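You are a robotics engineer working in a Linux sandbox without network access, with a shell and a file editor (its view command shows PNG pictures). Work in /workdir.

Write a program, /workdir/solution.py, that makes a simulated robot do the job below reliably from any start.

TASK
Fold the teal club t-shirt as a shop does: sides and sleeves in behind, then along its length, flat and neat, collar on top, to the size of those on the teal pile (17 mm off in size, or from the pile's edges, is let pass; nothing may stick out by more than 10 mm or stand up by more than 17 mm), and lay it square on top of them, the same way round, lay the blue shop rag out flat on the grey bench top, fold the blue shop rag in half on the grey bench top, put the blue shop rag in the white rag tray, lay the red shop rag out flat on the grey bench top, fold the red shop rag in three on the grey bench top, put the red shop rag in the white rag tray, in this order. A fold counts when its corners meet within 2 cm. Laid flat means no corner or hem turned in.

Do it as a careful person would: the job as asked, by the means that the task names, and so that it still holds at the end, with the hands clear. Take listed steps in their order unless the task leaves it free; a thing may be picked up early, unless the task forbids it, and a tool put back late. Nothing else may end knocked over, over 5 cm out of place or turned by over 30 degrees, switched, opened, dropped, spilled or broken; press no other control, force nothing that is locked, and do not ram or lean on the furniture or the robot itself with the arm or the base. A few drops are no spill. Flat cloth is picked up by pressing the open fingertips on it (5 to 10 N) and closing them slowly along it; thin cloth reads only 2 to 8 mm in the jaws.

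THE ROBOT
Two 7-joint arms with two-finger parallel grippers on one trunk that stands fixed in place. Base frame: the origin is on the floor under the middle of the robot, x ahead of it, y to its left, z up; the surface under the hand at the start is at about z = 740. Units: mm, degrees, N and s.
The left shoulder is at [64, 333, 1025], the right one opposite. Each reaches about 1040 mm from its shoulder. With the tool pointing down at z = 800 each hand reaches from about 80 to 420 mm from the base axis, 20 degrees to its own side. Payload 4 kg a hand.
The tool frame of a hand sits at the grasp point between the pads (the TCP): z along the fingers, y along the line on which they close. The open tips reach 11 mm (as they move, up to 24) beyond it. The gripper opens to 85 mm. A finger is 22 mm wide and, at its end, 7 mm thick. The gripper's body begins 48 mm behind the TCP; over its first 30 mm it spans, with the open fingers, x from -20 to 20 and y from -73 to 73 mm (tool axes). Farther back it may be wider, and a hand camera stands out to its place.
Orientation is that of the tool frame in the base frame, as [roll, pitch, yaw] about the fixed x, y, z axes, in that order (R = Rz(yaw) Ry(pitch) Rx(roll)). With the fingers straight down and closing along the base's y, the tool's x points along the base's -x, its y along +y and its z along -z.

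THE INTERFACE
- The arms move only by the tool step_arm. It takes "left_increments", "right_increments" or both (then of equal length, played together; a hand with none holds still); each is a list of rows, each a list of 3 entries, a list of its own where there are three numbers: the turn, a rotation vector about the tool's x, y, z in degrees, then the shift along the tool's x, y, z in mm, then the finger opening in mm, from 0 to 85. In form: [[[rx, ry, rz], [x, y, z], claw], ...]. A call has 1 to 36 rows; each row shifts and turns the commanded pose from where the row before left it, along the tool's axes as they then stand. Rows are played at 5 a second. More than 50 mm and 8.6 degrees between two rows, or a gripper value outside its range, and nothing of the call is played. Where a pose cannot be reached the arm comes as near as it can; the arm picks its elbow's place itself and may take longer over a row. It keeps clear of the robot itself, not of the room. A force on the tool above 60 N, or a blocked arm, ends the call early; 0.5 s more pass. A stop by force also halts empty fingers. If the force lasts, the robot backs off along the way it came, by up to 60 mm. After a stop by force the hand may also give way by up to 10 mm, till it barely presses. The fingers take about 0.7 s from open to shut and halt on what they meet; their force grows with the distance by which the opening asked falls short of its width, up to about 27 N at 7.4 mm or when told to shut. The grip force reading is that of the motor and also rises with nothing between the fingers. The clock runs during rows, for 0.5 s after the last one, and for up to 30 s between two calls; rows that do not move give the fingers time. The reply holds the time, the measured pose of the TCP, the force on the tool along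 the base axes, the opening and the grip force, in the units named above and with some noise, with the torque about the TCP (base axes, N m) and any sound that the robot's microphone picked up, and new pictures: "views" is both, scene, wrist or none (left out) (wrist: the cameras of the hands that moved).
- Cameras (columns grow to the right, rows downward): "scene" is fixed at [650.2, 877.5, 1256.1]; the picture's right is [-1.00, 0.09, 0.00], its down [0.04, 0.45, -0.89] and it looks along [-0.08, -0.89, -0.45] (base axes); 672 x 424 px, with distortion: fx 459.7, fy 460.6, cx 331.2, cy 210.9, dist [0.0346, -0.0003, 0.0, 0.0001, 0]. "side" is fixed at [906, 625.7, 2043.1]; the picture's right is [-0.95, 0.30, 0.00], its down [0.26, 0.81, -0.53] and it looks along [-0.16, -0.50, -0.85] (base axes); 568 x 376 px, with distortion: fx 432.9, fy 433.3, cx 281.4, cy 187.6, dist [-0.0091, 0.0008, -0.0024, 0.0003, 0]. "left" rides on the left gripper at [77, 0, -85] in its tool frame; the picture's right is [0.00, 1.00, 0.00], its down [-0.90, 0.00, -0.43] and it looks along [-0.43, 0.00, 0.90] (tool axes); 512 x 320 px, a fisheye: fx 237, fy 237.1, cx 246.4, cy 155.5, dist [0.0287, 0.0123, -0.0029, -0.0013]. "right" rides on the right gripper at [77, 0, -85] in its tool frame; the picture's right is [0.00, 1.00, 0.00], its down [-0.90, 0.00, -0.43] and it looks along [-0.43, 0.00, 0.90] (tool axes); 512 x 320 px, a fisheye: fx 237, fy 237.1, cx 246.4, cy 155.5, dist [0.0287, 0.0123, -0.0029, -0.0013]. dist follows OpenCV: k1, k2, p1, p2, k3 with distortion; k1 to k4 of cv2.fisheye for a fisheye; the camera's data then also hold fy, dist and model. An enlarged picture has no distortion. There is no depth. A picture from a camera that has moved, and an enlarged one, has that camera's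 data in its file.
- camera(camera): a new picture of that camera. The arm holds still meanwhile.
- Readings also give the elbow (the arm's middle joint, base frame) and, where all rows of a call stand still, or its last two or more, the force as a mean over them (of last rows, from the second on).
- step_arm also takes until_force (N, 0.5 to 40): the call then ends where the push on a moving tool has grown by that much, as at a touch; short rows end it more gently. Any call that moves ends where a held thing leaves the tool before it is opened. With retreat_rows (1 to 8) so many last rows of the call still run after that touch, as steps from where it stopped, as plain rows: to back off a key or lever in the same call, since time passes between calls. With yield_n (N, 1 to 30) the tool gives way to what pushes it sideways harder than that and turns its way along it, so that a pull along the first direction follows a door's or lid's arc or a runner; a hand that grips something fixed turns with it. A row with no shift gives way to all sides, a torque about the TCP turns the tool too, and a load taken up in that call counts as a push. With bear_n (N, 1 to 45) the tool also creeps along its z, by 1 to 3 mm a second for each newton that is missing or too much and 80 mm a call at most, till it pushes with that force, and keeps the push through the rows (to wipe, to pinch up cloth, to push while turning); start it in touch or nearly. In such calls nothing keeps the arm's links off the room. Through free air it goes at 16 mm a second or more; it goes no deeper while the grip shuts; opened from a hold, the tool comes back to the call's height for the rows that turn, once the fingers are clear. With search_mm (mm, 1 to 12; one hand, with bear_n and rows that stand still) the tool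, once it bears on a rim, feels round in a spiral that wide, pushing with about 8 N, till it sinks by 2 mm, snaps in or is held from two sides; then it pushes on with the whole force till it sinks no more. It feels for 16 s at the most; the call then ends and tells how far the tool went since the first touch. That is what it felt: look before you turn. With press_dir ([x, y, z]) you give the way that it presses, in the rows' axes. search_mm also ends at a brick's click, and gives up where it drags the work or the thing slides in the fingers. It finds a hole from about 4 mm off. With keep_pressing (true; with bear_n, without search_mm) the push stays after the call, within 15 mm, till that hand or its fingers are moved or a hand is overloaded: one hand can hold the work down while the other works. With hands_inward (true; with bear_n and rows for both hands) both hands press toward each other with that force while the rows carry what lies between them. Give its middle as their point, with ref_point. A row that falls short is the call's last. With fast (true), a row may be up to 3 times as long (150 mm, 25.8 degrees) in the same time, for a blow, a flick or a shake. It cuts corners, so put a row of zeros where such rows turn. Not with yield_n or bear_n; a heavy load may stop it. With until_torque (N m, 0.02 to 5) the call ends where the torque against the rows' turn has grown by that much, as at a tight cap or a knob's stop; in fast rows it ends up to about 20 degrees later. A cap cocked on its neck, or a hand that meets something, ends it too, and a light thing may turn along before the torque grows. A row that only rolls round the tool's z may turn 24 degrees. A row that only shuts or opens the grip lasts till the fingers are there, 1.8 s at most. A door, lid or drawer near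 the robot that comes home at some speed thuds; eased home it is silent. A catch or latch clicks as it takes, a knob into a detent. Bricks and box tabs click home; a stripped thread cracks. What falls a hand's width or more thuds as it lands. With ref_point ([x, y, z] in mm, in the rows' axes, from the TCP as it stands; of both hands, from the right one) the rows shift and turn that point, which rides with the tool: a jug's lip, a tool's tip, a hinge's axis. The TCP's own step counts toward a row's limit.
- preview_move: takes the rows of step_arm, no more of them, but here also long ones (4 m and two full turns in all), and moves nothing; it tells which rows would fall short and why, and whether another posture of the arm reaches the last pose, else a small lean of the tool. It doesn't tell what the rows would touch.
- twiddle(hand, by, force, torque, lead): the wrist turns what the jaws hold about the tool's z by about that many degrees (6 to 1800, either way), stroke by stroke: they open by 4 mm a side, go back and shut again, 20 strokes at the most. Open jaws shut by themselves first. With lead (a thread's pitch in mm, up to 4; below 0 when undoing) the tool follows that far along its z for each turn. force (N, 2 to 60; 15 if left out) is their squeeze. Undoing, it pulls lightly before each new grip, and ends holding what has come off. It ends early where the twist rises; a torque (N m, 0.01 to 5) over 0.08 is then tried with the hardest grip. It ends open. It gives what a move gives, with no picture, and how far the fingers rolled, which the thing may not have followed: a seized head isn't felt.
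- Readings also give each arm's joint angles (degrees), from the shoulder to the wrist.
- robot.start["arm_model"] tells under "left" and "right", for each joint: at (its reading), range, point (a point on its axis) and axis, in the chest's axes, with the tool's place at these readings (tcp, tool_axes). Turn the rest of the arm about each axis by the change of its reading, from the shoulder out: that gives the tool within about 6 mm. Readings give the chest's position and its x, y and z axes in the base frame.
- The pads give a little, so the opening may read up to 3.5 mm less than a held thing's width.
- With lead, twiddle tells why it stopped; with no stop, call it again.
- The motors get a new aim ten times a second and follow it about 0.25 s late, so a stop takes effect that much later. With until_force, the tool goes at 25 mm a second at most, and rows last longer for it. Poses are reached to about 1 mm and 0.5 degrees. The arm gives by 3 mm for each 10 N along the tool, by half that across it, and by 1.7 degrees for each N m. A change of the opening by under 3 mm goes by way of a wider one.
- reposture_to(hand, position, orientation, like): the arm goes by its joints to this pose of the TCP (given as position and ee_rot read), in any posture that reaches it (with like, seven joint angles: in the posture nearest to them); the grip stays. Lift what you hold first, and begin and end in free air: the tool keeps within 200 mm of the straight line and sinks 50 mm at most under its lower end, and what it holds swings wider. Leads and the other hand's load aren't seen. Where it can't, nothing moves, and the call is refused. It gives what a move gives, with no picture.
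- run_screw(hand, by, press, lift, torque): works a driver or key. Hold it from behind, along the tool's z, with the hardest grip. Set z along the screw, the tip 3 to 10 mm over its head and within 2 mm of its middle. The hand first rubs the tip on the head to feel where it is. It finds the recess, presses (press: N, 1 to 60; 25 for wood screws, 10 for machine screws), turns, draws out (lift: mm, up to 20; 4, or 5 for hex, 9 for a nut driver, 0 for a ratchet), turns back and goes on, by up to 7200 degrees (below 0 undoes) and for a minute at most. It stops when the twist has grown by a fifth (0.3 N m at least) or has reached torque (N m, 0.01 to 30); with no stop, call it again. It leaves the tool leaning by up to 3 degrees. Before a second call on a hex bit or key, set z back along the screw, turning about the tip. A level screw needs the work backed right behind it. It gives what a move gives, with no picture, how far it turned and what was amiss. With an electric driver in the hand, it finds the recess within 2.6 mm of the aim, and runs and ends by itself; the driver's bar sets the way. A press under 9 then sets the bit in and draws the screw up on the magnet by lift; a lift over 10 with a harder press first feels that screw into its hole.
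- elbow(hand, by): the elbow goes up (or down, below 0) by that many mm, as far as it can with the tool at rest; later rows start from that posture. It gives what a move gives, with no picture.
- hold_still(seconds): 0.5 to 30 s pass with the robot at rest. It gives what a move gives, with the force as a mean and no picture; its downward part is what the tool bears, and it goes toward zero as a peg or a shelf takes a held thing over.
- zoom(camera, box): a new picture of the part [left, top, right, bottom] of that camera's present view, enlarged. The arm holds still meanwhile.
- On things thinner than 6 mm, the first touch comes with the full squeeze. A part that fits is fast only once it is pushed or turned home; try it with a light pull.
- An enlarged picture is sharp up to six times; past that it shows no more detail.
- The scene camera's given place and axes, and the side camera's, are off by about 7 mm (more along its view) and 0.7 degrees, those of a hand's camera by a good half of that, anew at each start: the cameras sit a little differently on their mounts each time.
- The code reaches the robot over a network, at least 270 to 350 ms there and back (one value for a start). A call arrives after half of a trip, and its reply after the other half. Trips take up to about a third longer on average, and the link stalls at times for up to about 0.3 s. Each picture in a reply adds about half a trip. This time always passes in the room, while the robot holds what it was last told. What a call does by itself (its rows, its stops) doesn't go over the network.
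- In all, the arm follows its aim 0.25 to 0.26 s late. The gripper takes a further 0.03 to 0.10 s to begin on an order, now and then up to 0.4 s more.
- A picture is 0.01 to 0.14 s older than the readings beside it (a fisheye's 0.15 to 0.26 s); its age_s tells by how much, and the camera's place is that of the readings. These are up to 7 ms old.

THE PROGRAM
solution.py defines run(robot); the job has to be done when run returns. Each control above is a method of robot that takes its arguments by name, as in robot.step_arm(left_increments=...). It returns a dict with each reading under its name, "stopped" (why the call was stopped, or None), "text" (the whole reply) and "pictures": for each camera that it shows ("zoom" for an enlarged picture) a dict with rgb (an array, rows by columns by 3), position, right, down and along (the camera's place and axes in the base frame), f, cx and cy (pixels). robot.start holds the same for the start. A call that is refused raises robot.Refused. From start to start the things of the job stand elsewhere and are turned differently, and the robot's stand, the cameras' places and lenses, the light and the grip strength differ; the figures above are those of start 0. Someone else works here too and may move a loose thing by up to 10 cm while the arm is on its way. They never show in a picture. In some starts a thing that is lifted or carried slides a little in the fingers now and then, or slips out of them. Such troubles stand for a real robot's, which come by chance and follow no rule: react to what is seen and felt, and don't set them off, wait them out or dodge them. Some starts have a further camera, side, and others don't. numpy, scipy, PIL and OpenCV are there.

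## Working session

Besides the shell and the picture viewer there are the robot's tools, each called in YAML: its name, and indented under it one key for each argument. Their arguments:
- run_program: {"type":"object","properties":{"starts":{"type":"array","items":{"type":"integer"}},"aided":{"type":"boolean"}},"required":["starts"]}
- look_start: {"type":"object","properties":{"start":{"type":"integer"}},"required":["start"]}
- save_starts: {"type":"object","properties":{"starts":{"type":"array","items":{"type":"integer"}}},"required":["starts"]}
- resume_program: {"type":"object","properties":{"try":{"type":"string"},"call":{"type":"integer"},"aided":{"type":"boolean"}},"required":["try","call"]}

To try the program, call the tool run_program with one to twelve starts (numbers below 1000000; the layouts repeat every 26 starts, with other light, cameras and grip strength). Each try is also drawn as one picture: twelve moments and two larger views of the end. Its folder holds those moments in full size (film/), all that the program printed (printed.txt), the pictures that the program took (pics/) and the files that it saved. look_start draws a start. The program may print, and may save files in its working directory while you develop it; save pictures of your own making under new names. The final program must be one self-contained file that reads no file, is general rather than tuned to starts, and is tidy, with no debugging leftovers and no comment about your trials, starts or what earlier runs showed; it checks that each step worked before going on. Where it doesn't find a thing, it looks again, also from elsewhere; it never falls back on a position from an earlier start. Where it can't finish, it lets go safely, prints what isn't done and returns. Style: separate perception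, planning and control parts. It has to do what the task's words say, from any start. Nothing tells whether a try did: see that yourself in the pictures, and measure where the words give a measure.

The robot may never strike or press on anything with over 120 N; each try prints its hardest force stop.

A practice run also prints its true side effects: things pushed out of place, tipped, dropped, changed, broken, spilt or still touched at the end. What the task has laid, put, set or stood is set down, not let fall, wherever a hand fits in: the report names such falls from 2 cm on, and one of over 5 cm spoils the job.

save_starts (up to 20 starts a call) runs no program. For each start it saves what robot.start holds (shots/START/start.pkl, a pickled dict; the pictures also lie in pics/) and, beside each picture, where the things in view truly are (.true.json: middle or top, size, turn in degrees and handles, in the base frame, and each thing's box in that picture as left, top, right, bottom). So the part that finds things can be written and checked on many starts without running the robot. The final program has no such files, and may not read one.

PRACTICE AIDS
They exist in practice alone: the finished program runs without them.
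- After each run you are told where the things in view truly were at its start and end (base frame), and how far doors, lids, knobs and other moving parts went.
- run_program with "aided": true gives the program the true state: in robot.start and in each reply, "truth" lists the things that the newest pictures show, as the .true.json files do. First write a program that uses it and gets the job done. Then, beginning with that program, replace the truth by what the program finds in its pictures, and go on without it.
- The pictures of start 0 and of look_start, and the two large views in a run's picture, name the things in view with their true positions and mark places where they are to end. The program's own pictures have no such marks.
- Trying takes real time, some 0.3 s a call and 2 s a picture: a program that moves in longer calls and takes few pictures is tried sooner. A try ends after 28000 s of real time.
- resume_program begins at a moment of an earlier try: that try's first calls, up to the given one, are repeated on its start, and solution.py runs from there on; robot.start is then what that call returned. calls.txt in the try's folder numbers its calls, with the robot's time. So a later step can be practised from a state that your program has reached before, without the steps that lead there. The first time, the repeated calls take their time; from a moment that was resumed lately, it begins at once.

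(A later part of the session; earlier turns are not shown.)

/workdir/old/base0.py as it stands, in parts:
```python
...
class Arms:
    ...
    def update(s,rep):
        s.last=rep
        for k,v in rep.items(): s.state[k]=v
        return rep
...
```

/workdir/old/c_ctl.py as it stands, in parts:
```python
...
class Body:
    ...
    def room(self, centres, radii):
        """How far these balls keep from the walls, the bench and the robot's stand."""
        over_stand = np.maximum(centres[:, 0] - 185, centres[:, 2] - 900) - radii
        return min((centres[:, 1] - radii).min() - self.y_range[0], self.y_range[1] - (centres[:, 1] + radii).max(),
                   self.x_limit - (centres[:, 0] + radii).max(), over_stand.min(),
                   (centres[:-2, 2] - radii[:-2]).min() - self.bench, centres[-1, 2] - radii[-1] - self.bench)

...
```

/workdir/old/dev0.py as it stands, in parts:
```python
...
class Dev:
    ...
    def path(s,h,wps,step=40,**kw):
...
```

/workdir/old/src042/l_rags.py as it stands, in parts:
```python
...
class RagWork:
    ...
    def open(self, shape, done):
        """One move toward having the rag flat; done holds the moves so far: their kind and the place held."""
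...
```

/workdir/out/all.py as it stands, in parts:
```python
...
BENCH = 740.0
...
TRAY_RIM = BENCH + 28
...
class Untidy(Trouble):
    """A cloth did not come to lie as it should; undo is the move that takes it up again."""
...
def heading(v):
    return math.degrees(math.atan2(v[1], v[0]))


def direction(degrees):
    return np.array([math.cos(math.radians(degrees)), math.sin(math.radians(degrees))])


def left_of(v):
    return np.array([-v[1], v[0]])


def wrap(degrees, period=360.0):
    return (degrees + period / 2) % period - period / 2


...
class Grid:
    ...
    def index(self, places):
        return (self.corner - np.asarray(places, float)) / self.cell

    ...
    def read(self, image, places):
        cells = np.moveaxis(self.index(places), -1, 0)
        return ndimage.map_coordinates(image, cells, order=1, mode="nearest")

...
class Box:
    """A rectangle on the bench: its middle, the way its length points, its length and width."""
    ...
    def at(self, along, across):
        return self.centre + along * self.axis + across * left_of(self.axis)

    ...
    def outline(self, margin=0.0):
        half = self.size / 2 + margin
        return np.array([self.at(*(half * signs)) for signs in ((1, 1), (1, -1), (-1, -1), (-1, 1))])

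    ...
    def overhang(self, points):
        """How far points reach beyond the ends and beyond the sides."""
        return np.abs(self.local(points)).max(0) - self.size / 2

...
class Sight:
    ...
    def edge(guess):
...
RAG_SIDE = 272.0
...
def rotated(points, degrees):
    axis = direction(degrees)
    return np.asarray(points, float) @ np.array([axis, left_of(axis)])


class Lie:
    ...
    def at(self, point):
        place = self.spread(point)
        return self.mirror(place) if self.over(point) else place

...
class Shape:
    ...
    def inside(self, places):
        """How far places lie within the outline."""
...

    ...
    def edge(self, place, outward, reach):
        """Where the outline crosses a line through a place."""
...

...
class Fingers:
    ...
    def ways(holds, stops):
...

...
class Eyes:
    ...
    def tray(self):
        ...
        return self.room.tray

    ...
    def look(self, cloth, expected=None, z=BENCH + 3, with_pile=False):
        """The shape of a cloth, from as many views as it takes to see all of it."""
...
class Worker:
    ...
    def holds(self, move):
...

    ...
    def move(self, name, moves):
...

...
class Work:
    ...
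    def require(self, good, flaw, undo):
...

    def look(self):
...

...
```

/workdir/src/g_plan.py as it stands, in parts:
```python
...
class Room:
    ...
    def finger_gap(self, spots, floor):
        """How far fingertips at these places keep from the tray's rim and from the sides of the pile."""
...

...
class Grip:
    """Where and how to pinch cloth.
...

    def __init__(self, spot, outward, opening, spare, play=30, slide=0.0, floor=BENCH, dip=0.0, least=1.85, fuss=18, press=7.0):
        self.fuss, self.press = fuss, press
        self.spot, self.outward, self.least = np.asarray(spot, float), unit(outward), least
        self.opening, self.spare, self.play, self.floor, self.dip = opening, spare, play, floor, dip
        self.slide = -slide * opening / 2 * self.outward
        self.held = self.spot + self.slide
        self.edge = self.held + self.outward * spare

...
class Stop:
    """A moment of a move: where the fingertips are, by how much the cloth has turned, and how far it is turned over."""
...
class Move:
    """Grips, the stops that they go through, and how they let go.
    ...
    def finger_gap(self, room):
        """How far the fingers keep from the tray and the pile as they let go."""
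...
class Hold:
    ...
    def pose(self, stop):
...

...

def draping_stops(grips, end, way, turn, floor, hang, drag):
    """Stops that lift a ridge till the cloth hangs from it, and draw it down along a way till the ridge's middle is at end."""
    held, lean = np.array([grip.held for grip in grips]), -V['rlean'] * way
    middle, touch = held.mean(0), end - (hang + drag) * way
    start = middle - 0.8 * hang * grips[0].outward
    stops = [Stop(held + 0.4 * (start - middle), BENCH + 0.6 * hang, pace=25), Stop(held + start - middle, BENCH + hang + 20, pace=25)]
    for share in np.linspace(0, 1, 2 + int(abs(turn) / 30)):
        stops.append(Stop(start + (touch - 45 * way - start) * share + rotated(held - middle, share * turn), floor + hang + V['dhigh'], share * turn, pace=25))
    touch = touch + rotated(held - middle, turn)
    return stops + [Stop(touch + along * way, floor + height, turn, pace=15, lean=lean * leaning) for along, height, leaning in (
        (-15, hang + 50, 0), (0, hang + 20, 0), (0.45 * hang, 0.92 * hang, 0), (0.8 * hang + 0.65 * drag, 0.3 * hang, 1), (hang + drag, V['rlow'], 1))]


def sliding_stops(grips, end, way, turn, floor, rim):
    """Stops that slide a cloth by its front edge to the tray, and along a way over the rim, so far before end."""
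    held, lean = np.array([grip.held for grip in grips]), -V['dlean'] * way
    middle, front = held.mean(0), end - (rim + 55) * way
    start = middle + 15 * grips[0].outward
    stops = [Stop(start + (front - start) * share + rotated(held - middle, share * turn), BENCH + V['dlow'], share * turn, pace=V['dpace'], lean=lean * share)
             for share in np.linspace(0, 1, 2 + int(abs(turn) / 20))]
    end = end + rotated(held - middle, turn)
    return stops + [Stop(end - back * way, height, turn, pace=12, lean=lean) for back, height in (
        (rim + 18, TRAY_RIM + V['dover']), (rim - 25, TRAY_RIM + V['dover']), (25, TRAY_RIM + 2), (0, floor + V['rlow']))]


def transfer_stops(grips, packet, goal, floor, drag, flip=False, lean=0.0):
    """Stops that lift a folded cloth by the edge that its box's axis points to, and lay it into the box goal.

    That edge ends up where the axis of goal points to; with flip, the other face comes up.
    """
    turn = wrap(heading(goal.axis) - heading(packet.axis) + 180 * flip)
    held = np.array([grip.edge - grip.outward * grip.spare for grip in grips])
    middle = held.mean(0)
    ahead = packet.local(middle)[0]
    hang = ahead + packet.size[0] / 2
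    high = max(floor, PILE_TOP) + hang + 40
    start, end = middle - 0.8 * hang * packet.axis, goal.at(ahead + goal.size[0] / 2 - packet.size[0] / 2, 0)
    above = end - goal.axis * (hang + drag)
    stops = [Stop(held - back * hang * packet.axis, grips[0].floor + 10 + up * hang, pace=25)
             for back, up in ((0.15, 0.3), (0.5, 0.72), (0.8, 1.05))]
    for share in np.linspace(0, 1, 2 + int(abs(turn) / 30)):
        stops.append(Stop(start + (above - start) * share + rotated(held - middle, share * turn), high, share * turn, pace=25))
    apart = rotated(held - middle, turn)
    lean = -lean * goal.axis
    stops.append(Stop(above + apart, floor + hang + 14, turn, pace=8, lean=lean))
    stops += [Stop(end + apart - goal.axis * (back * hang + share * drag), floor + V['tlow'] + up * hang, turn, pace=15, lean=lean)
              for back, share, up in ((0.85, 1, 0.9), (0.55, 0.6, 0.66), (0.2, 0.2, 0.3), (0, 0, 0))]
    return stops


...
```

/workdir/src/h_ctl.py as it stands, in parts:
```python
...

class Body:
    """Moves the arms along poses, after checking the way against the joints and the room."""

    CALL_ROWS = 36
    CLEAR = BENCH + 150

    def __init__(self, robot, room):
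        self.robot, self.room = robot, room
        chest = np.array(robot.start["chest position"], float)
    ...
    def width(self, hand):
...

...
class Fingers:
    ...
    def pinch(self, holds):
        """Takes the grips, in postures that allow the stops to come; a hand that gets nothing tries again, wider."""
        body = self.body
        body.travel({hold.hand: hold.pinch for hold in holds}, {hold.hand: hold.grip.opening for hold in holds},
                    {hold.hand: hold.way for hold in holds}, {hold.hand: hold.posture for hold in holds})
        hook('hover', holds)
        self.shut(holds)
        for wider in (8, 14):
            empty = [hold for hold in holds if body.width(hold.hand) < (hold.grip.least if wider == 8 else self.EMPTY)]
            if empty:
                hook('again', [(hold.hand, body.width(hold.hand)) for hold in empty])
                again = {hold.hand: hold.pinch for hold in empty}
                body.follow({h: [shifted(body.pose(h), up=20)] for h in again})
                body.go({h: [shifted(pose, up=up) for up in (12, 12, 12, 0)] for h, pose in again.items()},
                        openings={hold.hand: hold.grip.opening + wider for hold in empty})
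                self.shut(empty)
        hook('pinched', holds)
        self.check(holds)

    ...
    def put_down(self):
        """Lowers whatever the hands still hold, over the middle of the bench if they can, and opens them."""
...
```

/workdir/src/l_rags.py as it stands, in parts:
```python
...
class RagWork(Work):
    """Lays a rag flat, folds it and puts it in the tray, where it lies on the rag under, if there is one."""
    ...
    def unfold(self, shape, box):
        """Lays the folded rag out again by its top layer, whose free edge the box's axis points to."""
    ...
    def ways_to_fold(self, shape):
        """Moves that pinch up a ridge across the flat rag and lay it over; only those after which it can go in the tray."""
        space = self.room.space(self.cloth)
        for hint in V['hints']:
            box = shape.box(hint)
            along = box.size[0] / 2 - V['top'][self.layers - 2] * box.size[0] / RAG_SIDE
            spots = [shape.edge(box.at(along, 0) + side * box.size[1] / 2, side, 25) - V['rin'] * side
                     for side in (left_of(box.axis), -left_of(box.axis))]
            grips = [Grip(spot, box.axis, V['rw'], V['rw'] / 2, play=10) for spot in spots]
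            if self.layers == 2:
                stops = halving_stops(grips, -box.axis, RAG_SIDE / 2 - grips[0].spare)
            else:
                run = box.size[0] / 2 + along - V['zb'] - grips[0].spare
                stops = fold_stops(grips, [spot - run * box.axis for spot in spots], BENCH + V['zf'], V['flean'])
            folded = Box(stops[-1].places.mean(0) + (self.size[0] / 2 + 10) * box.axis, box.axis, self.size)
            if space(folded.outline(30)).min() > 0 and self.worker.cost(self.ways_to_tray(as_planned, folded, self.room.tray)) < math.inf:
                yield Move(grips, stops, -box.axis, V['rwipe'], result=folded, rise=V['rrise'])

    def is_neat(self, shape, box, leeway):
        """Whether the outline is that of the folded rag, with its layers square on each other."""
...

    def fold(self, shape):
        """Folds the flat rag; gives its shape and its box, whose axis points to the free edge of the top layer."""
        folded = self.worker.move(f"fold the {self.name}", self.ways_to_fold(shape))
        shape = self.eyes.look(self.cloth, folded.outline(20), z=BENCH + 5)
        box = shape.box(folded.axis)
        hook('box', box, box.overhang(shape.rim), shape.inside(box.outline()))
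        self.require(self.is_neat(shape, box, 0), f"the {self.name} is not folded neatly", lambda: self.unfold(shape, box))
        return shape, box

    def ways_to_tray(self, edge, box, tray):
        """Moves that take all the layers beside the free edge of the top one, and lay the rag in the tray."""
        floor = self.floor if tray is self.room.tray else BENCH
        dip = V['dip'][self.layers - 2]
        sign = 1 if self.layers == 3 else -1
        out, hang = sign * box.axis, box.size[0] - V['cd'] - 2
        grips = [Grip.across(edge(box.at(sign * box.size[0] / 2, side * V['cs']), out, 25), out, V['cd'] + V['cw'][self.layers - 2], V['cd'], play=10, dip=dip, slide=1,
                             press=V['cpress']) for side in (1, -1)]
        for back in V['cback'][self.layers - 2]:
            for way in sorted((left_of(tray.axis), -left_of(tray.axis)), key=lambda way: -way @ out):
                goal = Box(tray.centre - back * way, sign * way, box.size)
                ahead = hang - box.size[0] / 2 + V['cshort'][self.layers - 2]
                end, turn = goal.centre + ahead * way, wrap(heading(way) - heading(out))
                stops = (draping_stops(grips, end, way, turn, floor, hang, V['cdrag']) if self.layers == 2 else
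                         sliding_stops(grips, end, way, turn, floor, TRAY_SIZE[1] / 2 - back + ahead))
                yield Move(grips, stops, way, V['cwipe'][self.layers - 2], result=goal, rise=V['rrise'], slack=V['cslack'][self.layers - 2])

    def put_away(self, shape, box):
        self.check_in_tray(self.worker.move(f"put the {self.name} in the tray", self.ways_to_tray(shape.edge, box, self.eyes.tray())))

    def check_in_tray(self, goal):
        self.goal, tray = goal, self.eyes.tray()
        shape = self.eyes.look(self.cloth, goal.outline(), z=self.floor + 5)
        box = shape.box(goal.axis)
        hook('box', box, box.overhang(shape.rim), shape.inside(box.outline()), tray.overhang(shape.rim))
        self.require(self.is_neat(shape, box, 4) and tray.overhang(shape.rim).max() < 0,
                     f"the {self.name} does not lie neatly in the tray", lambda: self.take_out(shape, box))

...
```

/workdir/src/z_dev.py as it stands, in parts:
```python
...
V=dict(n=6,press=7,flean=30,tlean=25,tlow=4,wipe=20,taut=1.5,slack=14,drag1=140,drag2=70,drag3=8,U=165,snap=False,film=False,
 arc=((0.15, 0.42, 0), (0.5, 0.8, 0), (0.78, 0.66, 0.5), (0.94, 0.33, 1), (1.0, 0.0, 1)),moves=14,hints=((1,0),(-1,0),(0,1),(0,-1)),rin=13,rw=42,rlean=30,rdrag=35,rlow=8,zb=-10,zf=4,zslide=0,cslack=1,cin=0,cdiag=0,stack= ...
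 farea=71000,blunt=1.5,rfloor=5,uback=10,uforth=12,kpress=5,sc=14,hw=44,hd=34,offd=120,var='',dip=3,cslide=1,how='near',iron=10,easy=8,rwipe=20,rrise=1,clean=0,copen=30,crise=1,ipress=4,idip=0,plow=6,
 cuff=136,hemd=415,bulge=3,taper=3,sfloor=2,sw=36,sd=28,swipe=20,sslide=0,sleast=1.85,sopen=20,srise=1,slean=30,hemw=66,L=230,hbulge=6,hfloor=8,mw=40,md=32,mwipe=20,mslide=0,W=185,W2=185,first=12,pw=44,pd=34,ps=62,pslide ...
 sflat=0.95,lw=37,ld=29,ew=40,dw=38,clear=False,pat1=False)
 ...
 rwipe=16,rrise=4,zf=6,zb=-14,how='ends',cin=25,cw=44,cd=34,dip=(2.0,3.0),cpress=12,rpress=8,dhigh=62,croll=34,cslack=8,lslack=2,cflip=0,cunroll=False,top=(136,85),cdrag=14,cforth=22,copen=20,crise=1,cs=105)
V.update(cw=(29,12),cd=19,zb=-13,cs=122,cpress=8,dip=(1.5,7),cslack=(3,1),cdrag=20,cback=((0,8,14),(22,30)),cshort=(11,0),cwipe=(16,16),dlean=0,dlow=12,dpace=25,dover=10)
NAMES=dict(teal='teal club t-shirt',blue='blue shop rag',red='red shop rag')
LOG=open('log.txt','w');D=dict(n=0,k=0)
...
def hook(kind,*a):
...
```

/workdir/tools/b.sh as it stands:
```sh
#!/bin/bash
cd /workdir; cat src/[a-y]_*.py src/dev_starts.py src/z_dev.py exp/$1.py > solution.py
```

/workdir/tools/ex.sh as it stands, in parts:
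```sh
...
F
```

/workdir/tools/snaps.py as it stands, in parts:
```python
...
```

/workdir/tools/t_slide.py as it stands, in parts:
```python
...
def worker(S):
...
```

View /workdir/out/c.png

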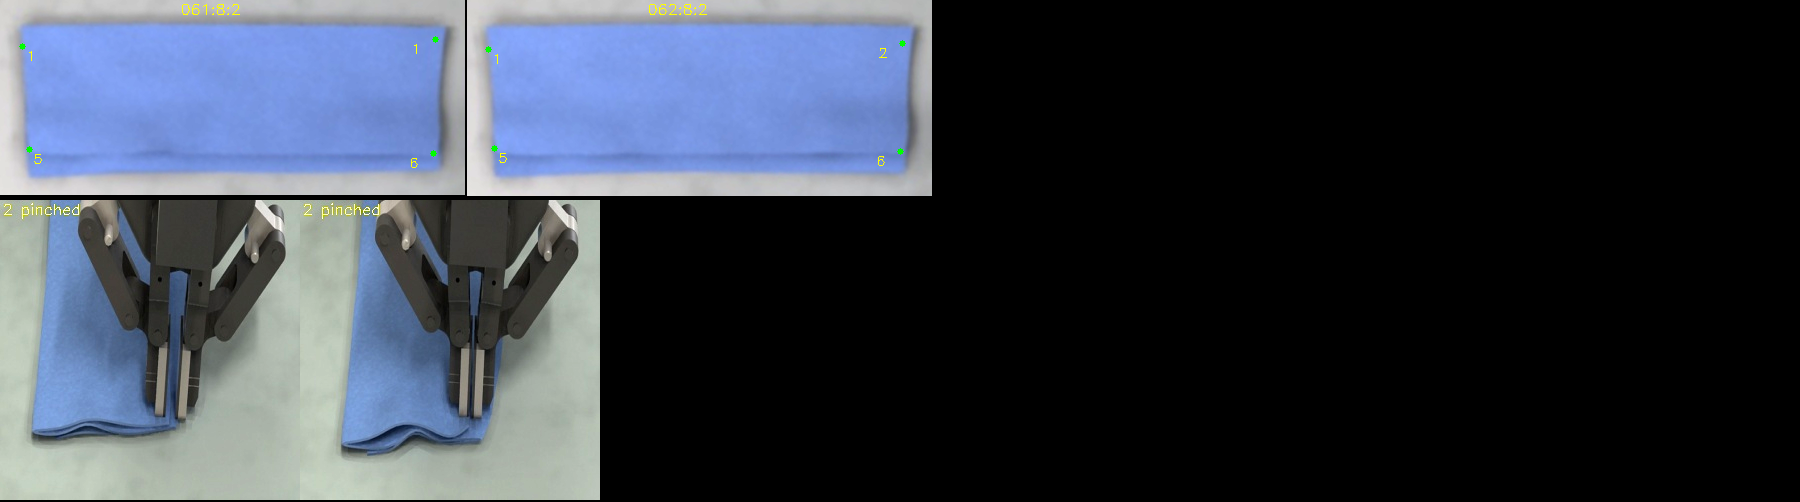

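```bash
cd /workdir; python3 - <<'F'
p='src/g_plan.py';s=open(p).read()
a=s.index("def sliding_stops(")
s=s[:a]+'''def pleating_stops(grips, end, way, turn, floor, hang):
    """Stops that lift a cloth by its top fold, lay its bottom third against a way and the rest over it, till the grips are at end."""
    held, third = np.array([grip.held for grip in grips]), RAG_SIDE / 3
    middle, back = held.mean(0), end - V['eback'] * way
    start, high = middle - 0.8 * (hang - third) * grips[0].outward, TRAY_RIM + hang + V['ehigh']
    stops = [Stop(held + 0.5 * (start - middle), BENCH + 0.6 * (hang - third), pace=25), Stop(held + start - middle, BENCH + hang - third + 10, pace=25),
             Stop(held + 0.3 * (start - middle), BENCH + hang + 20, pace=25)]
    start, touch = middle + 0.3 * (start - middle), back + V['etouch'] * way
    for share in np.linspace(0, 1, 2 + int(abs(turn) / 30)):
        stops.append(Stop(start + (touch - start) * share + rotated(held - middle, share * turn), high, share * turn, pace=25))
    apart, lean = rotated(held - middle, turn), -V['elean'] * way
    return stops + [Stop(back + apart + along * way, floor + height, turn, pace=12, lean=lean * leaning) for along, height, leaning in (
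        (V['etouch'], hang + 12, 0), (0.7 * V['etouch'], hang - 14, 0), (0, hang - third + V['eup'], 0),
        (0.45 * V['eback'], 0.8 * (hang - third), 0), (0.85 * V['eback'], 0.35 * (hang - third), 1), (V['eback'], V['rlow'], 1))]


'''+s[a:]
open(p,'w').write(s)
p='src/l_rags.py';s=open(p).read()
s=s.replace("sign = 1 if self.layers == 3 else -1","sign = V['zsign'] if self.layers == 3 else -1")
s=s.replace("""                         sliding_stops(grips""","""                         pleating_stops(grips, end, way, turn, floor, RAG_SIDE - V['top'][1] - V['cd']) if sign < 0 else
                         sliding_stops(grips""")
open(p,'w').write(s)
p='src/z_dev.py';s=open(p).read()
s=s.replace("dlean=0,","dlean=0,zsign=-1,eback=80,etouch=105,eup=0,ehigh=25,elean=25,")
open(p,'w').write(s)
F
cat > exp/spec.txt <<'F'
dict(n=3,reps=1,snap=2,tray=1,zsign=1,cpress=22,dip=(1.5,6))
dict(n=3,reps=2,snap=2,tray=1,dip=(1.5,3),cw=(29,20),cback=((0,),(-8,0)),cslack=(3,3),cshort=(11,8))
F
echo 0 > exp/count; tools/b.sh e26; python3 - <<'F'
exec(open('/workdir/tools/t_slide.py').read().split("if __name__")[0])
V.update(cback=((0,),(-8,0)),cshort=(11,8))
for S in (8,0,3,9,19,22):
    J,t=worker(S);W=RagWork(J,'red',3,1e9);o=[]
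    for m in W.ways_to_tray(as_planned,Box(np.array([580.,60]),direction(180),(99,277)),J.room.tray):
        if m.ways[0][0]<0: continue
        h=J.holds(m);o.append('%.0f %s'%(h[0].cost,[x.pose(m.stops[-1])[4:].round().tolist() for x in h]) if h else '- gap %.0f'%m.finger_gap(J.room))
    print(S,*o,sep=' | ')
F
```

```text
8 | 4 [[-25.0, 1.0], [-25.0, 1.0]] | 4 [[-25.0, 1.0], [-25.0, 1.0]]
0 | 27 [[-25.0, -0.0], [-18.0, -14.0]] | 26 [[-25.0, -0.0], [-18.0, -14.0]]
3 | - gap 18 | - gap 26
9 | 13 [[-25.0, -0.0], [-25.0, -0.0]] | 12 [[-25.0, -0.0], [-25.0, -0.0]]
19 | 4 [[-25.0, 0.0], [-25.0, 0.0]] | 4 [[-25.0, 0.0], [-25.0, 0.0]]
22 | 19 [[-25.0, 0.0], [-22.0, -5.0]] | 19 [[-25.0, 0.0], [-22.0, -5.0]]
```

resume_program:
  try: "026_start8"
  call: 72
  aided: true

```text
start 8: the program ran to its end; ended at 242 s after 22 calls; force stops 0; side effects: none; picture: runs/063_start8/film.png
truly, at the start (base frame, mm): teal club t-shirt middle [430.0, 137.0, 772.0], its own corners (two of the hem, then the upper outer ends) [[428.0, 216.0, 741.0], [434.0, 144.0, 741.0], [330.0, 91.0, 741.0], [509.0, 189.0, 741.0]], the middle of its top edge [405.0, 54.0, 745.0], 21% lying open; blue shop rag middle [636.0, 497.0, 765.0], its own corners [[679.0, 426.0, 741.0], [665.0, 538.0, 741.0], [529.0, 528.0, 786.0], [575.0, 391.0, 750.0]], 27% lying open; grey bench top top [610.0, 90.0, 740.0], turned -90.0 degrees; white rag tray top [328.0, -214.0, 744.0], turned 87.0 degrees; red shop rag middle [587.0, -344.0, 761.0], its own corners [[575.0, -344.0, 741.0], [520.0, -306.0, 761.0], [517.0, -348.0, 768.0], [706.0, -402.0, 752.0]], 22% lying open; white rag tray middle [328.0, -214.0, 754.0], turned 87.0 degrees
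truly, at the end (base frame, mm): teal club t-shirt middle [817.0, 67.0, 754.0], its own corners (two of the hem, then the upper outer ends) [[801.0, 102.0, 748.0], [759.0, -142.0, 742.0], [823.0, -85.0, 757.0], [853.0, 268.0, 741.0]], the middle of its top edge [896.0, 40.0, 742.0], 40% lying open; blue shop rag middle [509.0, -217.0, 744.0], its own corners [[552.0, -80.0, 741.0], [468.0, -82.0, 743.0], [466.0, -351.0, 745.0], [531.0, -339.0, 752.0]], 34% lying open; grey bench top top [610.0, 90.0, 740.0], turned -90.0 degrees; white rag tray top [328.0, -214.0, 744.0], turned 87.0 degrees; red shop rag middle [588.0, -362.0, 760.0], its own corners [[576.0, -359.0, 741.0], [520.0, -370.0, 761.0], [525.0, -387.0, 768.0], [712.0, -399.0, 750.0]], 22% lying open; white rag tray middle [328.0, -214.0, 754.0], turned 87.0 degrees
{'n': 3, 'reps': 1, 'snap': 2, 'tray': 1, 'zsign': 1, 'cpress': 22, 'dip': (1.5, 6)}
fold [12.6  7.4 11.8  8.5] [100.  277.3] 212.9
TROUBLE the fingers are empty
```

resume_program:
  try: "026_start8"
  call: 72
  aided: true

```text
start 8: the program ran to its end; ended at 267 s after 33 calls; force stops 0; side effects: none; picture: runs/064_start8/film.png
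truly, at the start (base frame, mm): teal club t-shirt middle [430.0, 137.0, 772.0], its own corners (two of the hem, then the upper outer ends) [[428.0, 216.0, 741.0], [434.0, 144.0, 741.0], [330.0, 91.0, 741.0], [509.0, 189.0, 741.0]], the middle of its top edge [405.0, 54.0, 745.0], 21% lying open; blue shop rag middle [636.0, 497.0, 765.0], its own corners [[679.0, 426.0, 741.0], [665.0, 538.0, 741.0], [529.0, 528.0, 786.0], [575.0, 391.0, 750.0]], 27% lying open; grey bench top top [610.0, 90.0, 740.0], turned -90.0 degrees; white rag tray top [328.0, -214.0, 744.0], turned 87.0 degrees; red shop rag middle [587.0, -344.0, 761.0], its own corners [[575.0, -344.0, 741.0], [520.0, -306.0, 761.0], [517.0, -348.0, 768.0], [706.0, -402.0, 752.0]], 22% lying open; white rag tray middle [328.0, -214.0, 754.0], turned 87.0 degrees
truly, at the end (base frame, mm): teal club t-shirt middle [817.0, 67.0, 754.0], its own corners (two of the hem, then the upper outer ends) [[801.0, 102.0, 748.0], [759.0, -142.0, 742.0], [823.0, -85.0, 757.0], [853.0, 268.0, 741.0]], the middle of its top edge [896.0, 40.0, 742.0], 40% lying open; blue shop rag middle [562.0, 126.0, 742.0], its own corners [[591.0, 271.0, 741.0], [495.0, 251.0, 745.0], [544.0, -19.0, 744.0], [630.0, 11.0, 753.0]], 39% lying open; grey bench top top [610.0, 90.0, 740.0], turned -90.0 degrees; white rag tray top [328.0, -214.0, 744.0], turned 87.0 degrees; red shop rag middle [587.0, -344.0, 761.0], its own corners [[575.0, -344.0, 741.0], [520.0, -306.0, 761.0], [517.0, -348.0, 768.0], [706.0, -402.0, 752.0]], 22% lying open; folded club t-shirt middle [465.0, 477.0, 771.0], turned -90.0 degrees; folded club t-shirt middle [476.0, 479.0, 750.0], turned -93.0 degrees; white rag tray middle [328.0, -214.0, 754.0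], turned 87.0 degrees
{'n': 3, 'reps': 2, 'snap': 2, 'tray': 1, 'dip': (1.5, 3), 'cw': (29, 20), 'cback': ((0,), (-8, 0)), 'cslack': (3, 3), 'cshort': (11, 8)}
fold [13.3  6.8 11.1  8.5] [ 97.7 276.2] 214.0
T 0 [10.8  9.8  2.3  3.2] [101.7 277.9] off [-20.4   1.1] h 12.0 243.0 [[2.2, 2.7], [2.2, 2.1]]
TROUBLE the fingers are empty
```

```bash
cd /workdir; tools/ex.sh 063 064; grep -h PLAN runs/063_*/log.txt runs/064_*/log.txt
```

```text
PINCHED 2.3 2.4 LAID 2.3 2.4 AGAIN [('left', 1.4)] AGAIN [('right', 0.0)] PINCHED 3.3 2.8 
PINCHED 2.7 2.4 LAID 2.6 2.4 PINCHED 2.2 2.7 LAID 2.2 2.1 AGAIN [('right', 0.1), ('left', 0.0)] AGAIN [('left', 0.0)] PINCHED 1.5 7.1 
PLAN fold the blue rag #3 r [451.  -7.] [275.   0.   0.] -> [631.  10.] [275. -12.   8.] l [428. 241.] [95.  0.  0.] -> [608. 258.] [ 95. -27.  -3.]
PLAN put #10 r [548.   7.] [275.   6.   1.] -> [ 316. -334.] [267.   0.   0.] l [523. 249.] [95.  6.  1.] -> [324. -90.] [87.  0.  0.]
PLAN fold the blue rag #3 r [451.  -7.] [275.   0.   0.] -> [631.  10.] [275. -12.   8.] l [428. 241.] [95.  0.  0.] -> [608. 258.] [ 95. -27.  -3.]
PLAN put #10 r [644.  15.] [275.  -3.  -0.] -> [604.   7.] [280. -14.   2.] l [624. 258.] [95. -3. -0.] -> [563. 248.] [100. -25.  -4.]
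PLAN put #22 r [642.  13.] [280.  -3.  -1.] -> [ 368. -336.] [267. -25.   1.] l [597. 253.] [100.  -3.  -1.] -> [378. -92.] [ 87. -25.   1.]
```

View /workdir/out/c.png

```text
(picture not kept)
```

```bash
cd /workdir; python3 - <<'F'
p='src/g_plan.py';s=open(p).read()
a=s.index("def draping_stops(");b=s.index("def transfer_stops(")
s=s[:a]+'''def carrying_stops(grips, lifts, end, way, turn, floor, path):
    """Stops that lift a folded rag by its fold, carry it hanging and lay it down along a way, till the grips are round end.

    lifts are distances back from the grips and heights; path holds distances ahead of end, heights and leans.
    """
    held = np.array([grip.held for grip in grips])
    middle = held.mean(0)
    start, above = middle - lifts[-1][0] * grips[0].outward, end + path[0][0] * way
    stops = [Stop(held - back * grips[0].outward, BENCH + height, pace=25) for back, height in lifts]
    stops += [Stop(start + (above - start) * share + rotated(held - middle, share * turn), floor + path[0][1], share * turn, pace=25)
              for share in np.linspace(0, 1, 2 + int(abs(turn) / 30))]
    return stops + [Stop(end + ahead * way + rotated(held - middle, turn), floor + height, turn, pace=14, lean=-lean * way)
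                    for ahead, height, lean in path[1:]]


'''+s[b:]
s=s.replace("""least=1.85, fuss=18, press=7.0):
        self.fuss, self.press = fuss, press""","""least=1.85, fuss=18, press=7.0, retry=True):
        self.fuss, self.press, self.retry = fuss, press, retry""")
open(p,'w').write(s)

p='src/h_ctl.py';s=open(p).read()
s=s.replace('''class Body:''','''class Miss(Slip):
    """A pinch that has to be exact did not take; the cloth has not been lifted."""


class Body:''',1)
s=s.replace("""            if empty:
                hook('again', [(hold.hand, body.width(hold.hand)) for hold in empty])
""","""            if empty:
                hook('again', [(hold.hand, body.width(hold.hand)) for hold in empty])
                if not empty[0].grip.retry:
                    raise Miss("the fingers did not get the fold")
""")
open(p,'w').write(s)

p='src/l_rags.py';s=open(p).read()
a=s.index("    def fold(self, shape):");b=s.index("    def check_in_tray(")
s=s[:a]+'''    def fold(self, shape):
        """Folds the flat rag; gives its shape and its box, whose axis points to the free edge of the top layer."""
        return self.look_at_fold(self.worker.move(f"fold the {self.name}", self.ways_to_fold(shape)))

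    def look_at_fold(self, expected):
        shape = self.eyes.look(self.cloth, expected.outline(20), z=BENCH + 5)
        box = shape.box(expected.axis)
        hook('box', box, box.overhang(shape.rim), shape.inside(box.outline()))
        self.require(self.is_neat(shape, box, 0), f"the {self.name} is not folded neatly", lambda: self.unfold(shape, box))
        return shape, box

    def ways_to_tray(self, edge, box, tray):
        """Moves that take the rag by its top fold and lay it in the tray."""
        floor = self.floor if tray is self.room.tray else BENCH
        out, carry = -box.axis, V['carry'][self.layers - 2]
        for across, aside in ((122, 0), (114, 0), (114, 12)):
            grips = [Grip.across(edge(box.at(-box.size[0] / 2, side * across), out, 25), out, V['cw'][self.layers - 2], V['cd'], play=10,
                                 dip=V['dip'][self.layers - 2], slide=1, press=V['cpress'], retry=False) for side in (1, -1)]
            for way in sorted((left_of(tray.axis), -left_of(tray.axis)), key=lambda way: -way @ out):
                goal = Box(tray.centre + aside * tray.axis * np.sign(tray.axis[1]), -way, box.size)
                stops = carrying_stops(grips, carry[0], goal.centre + carry[1] * way, way, wrap(heading(way) - heading(out)), floor, carry[2])
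                yield Move(grips, stops, way, V['rwipe'], result=goal, rise=V['rrise'], slack=V['cslack'])

    def put_away(self, shape, box):
        for _ in range(3):
            try:
                return self.check_in_tray(self.worker.move(f"put the {self.name} in the tray", self.ways_to_tray(shape.edge, box, self.eyes.tray())))
            except Miss:
                self.worker.fingers.put_down()
                shape, box = self.look_at_fold(box)
        raise Untidy(f"the {self.name} cannot be picked up", lambda: self.unfold(shape, box))

'''+s[b:]
s=s.replace("V['rw'] / 2, play=10) for spot","V['rw'] / 2, play=10, retry=False) for spot")
open(p,'w').write(s)
p='src/z_dev.py';s=open(p).read()
a=s.index("V.update(cw=(29");b=s.index("NAMES=dict(")
s=s[:a]+"""HALF=(((37,70),(93,137)),56,((-182,179,0),(-152,167,0),(-137,137,0),(-84,108,0),(-30,35,30),(0,8,30)))
def THIRD(back=87,lean=25): return (((31,46),(62,87),(20,188)),34,((31,220,0),(31,182,0),(13,166,0),(-back,110,0),(12-back,80,0),(-40,62,0),(-11,35,lean),(0,8,lean)))
V.update(cw=(48,39),cd=19,zb=-13,cpress=8,dip=(1.5,3),cslack=3,carry=(HALF,THIRD()))
"""+s[b:]
open(p,'w').write(s)
F
grep -n "def sliding_stops\|def pleating" src/*.py
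cat > exp/spec.txt <<'F'
dict(n=3,reps=3,snap=3,tray=1)
F
echo 0 > exp/count; tools/b.sh e26; python3 - <<'F'
exec(open('/workdir/tools/t_slide.py').read().split("if __name__")[0])
for n in (2,3):
  for S in (8,0,2,3,5,9,19,20,22):
    J,t=worker(S);W=RagWork(J,'red',n,1e9);o=[]
    for m in W.ways_to_tray(as_planned,Box(np.array([580.,60]),direction(180),(99,277)),J.room.tray):
        if m.ways[0][0]<0: continue
        h=J.holds(m);o.append('%.0f %s'%(h[0].cost,[x.pose(m.stops[-1])[4:].round().tolist() for x in h]) if h else '- gap %.0f'%m.finger_gap(J.room))
    print(n,S,*o,sep=' | ')
F
```

```text
2 | 8 | - gap 7 | - gap 7 | - gap 7
2 | 0 | - gap 7 | - gap 7 | - gap 7
2 | 2 | - gap 7 | - gap 7 | - gap 7
2 | 3 | - gap 7 | - gap 7 | - gap 7
2 | 5 | - gap 7 | - gap 7 | - gap 7
2 | 9 | - gap 7 | - gap 7 | - gap 7
2 | 19 | - gap 7 | - gap 7 | - gap 7
2 | 20 | - gap 7 | - gap 7 | - gap 7
2 | 22 | - gap 7 | - gap 7 | - gap 7
3 | 8 | 4 [[-25.0, 1.0], [-25.0, 1.0]] | 5 [[-25.0, 1.0], [-25.0, 1.0]] | 5 [[-25.0, 1.0], [-25.0, 1.0]]
3 | 0 | 27 [[-25.0, -0.0], [-18.0, -14.0]] | 27 [[-25.0, -0.0], [-18.0, -14.0]] | 26 [[-25.0, -0.0], [-18.0, -14.0]]
3 | 2 | - gap 28 | - gap 29 | 14 [[-25.0, 1.0], [-24.0, -1.0]]
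3 | 3 | - gap 28 | - gap 29 | 26 [[-25.0, 2.0], [-17.0, -14.0]]
3 | 5 | 26 [[-25.0, -0.0], [-20.0, -11.0]] | 27 [[-25.0, -0.0], [-19.0, -14.0]] | 26 [[-25.0, -0.0], [-20.0, -11.0]]
3 | 9 | 12 [[-25.0, -0.0], [-25.0, -0.0]] | 13 [[-25.0, -0.0], [-25.0, -0.0]] | 11 [[-25.0, -0.0], [-25.0, -0.0]]
3 | 19 | 4 [[-25.0, 0.0], [-25.0, 0.0]] | 5 [[-25.0, 0.0], [-25.0, 0.0]] | 5 [[-25.0, 0.0], [-25.0, 0.0]]
3 | 20 | 27 [[-25.0, -2.0], [-20.0, -13.0]] | 28 [[-25.0, -2.0], [-20.0, -13.0]] | 26 [[-25.0, -2.0], [-20.0, -13.0]]
3 | 22 | 19 [[-25.0, 0.0], [-22.0, -5.0]] | 28 [[-25.0, 0.0], [-25.0, -16.0]] | 18 [[-25.0, 0.0], [-24.0, -2.0]]
```

resume_program:
  try: "026_start8"
  call: 72
  aided: true

```text
start 8: the program ran to its end; ended at 254 s after 25 calls; force stops 0; side effects: none; picture: runs/065_start8/film.png
truly, at the start (base frame, mm): teal club t-shirt middle [430.0, 137.0, 772.0], its own corners (two of the hem, then the upper outer ends) [[428.0, 216.0, 741.0], [434.0, 144.0, 741.0], [330.0, 91.0, 741.0], [509.0, 189.0, 741.0]], the middle of its top edge [405.0, 54.0, 745.0], 21% lying open; blue shop rag middle [636.0, 497.0, 765.0], its own corners [[679.0, 426.0, 741.0], [665.0, 538.0, 741.0], [529.0, 528.0, 786.0], [575.0, 391.0, 750.0]], 27% lying open; grey bench top top [610.0, 90.0, 740.0], turned -90.0 degrees; white rag tray top [328.0, -214.0, 744.0], turned 87.0 degrees; red shop rag middle [587.0, -344.0, 761.0], its own corners [[575.0, -344.0, 741.0], [520.0, -306.0, 761.0], [517.0, -348.0, 768.0], [706.0, -402.0, 752.0]], 22% lying open; white rag tray middle [328.0, -214.0, 754.0], turned 87.0 degrees
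truly, at the end (base frame, mm): teal club t-shirt middle [817.0, 67.0, 754.0], its own corners (two of the hem, then the upper outer ends) [[801.0, 102.0, 748.0], [759.0, -142.0, 742.0], [823.0, -85.0, 757.0], [853.0, 268.0, 741.0]], the middle of its top edge [896.0, 40.0, 742.0], 40% lying open; blue shop rag middle [549.0, 122.0, 745.0], its own corners [[573.0, 268.0, 741.0], [489.0, 247.0, 758.0], [530.0, -17.0, 759.0], [616.0, -4.0, 748.0]], 35% lying open; grey bench top top [610.0, 90.0, 740.0], turned -90.0 degrees; white rag tray top [328.0, -214.0, 744.0], turned 87.0 degrees; red shop rag middle [587.0, -344.0, 761.0], its own corners [[575.0, -344.0, 741.0], [520.0, -306.0, 761.0], [517.0, -348.0, 768.0], [706.0, -402.0, 752.0]], 22% lying open; folded club t-shirt middle [465.0, 477.0, 771.0], turned -90.0 degrees; folded club t-shirt middle [476.0, 479.0, 750.0], turned -93.0 degrees; white rag tray middle [328.0, -214.0, 754.0], turned 87.0 degrees; fan racer board middle [670.0, 290.0, 387.0], turned -90.0 degrees
{'n': 3, 'reps': 3, 'snap': 3, 'tray': 1}
fold [13.   7.  10.7  7.2] [ 99.2 276.9] 212.4
T 0 [5.5 3.  8.8 5.8] [ 88.6 277.3] off [-16.8   0.6] h 21.0 242.2 [[2.8, 2.5], [2.8, 2.5]]
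TROUBLE the fingers did not get the fold
```

```bash
cd /workdir; tools/ex.sh 065
```

```text
PINCHED 2.3 2.8 LAID 2.6 2.4 PINCHED 2.8 2.5 LAID 2.8 2.5 AGAIN [('right', 0.1)] 
```

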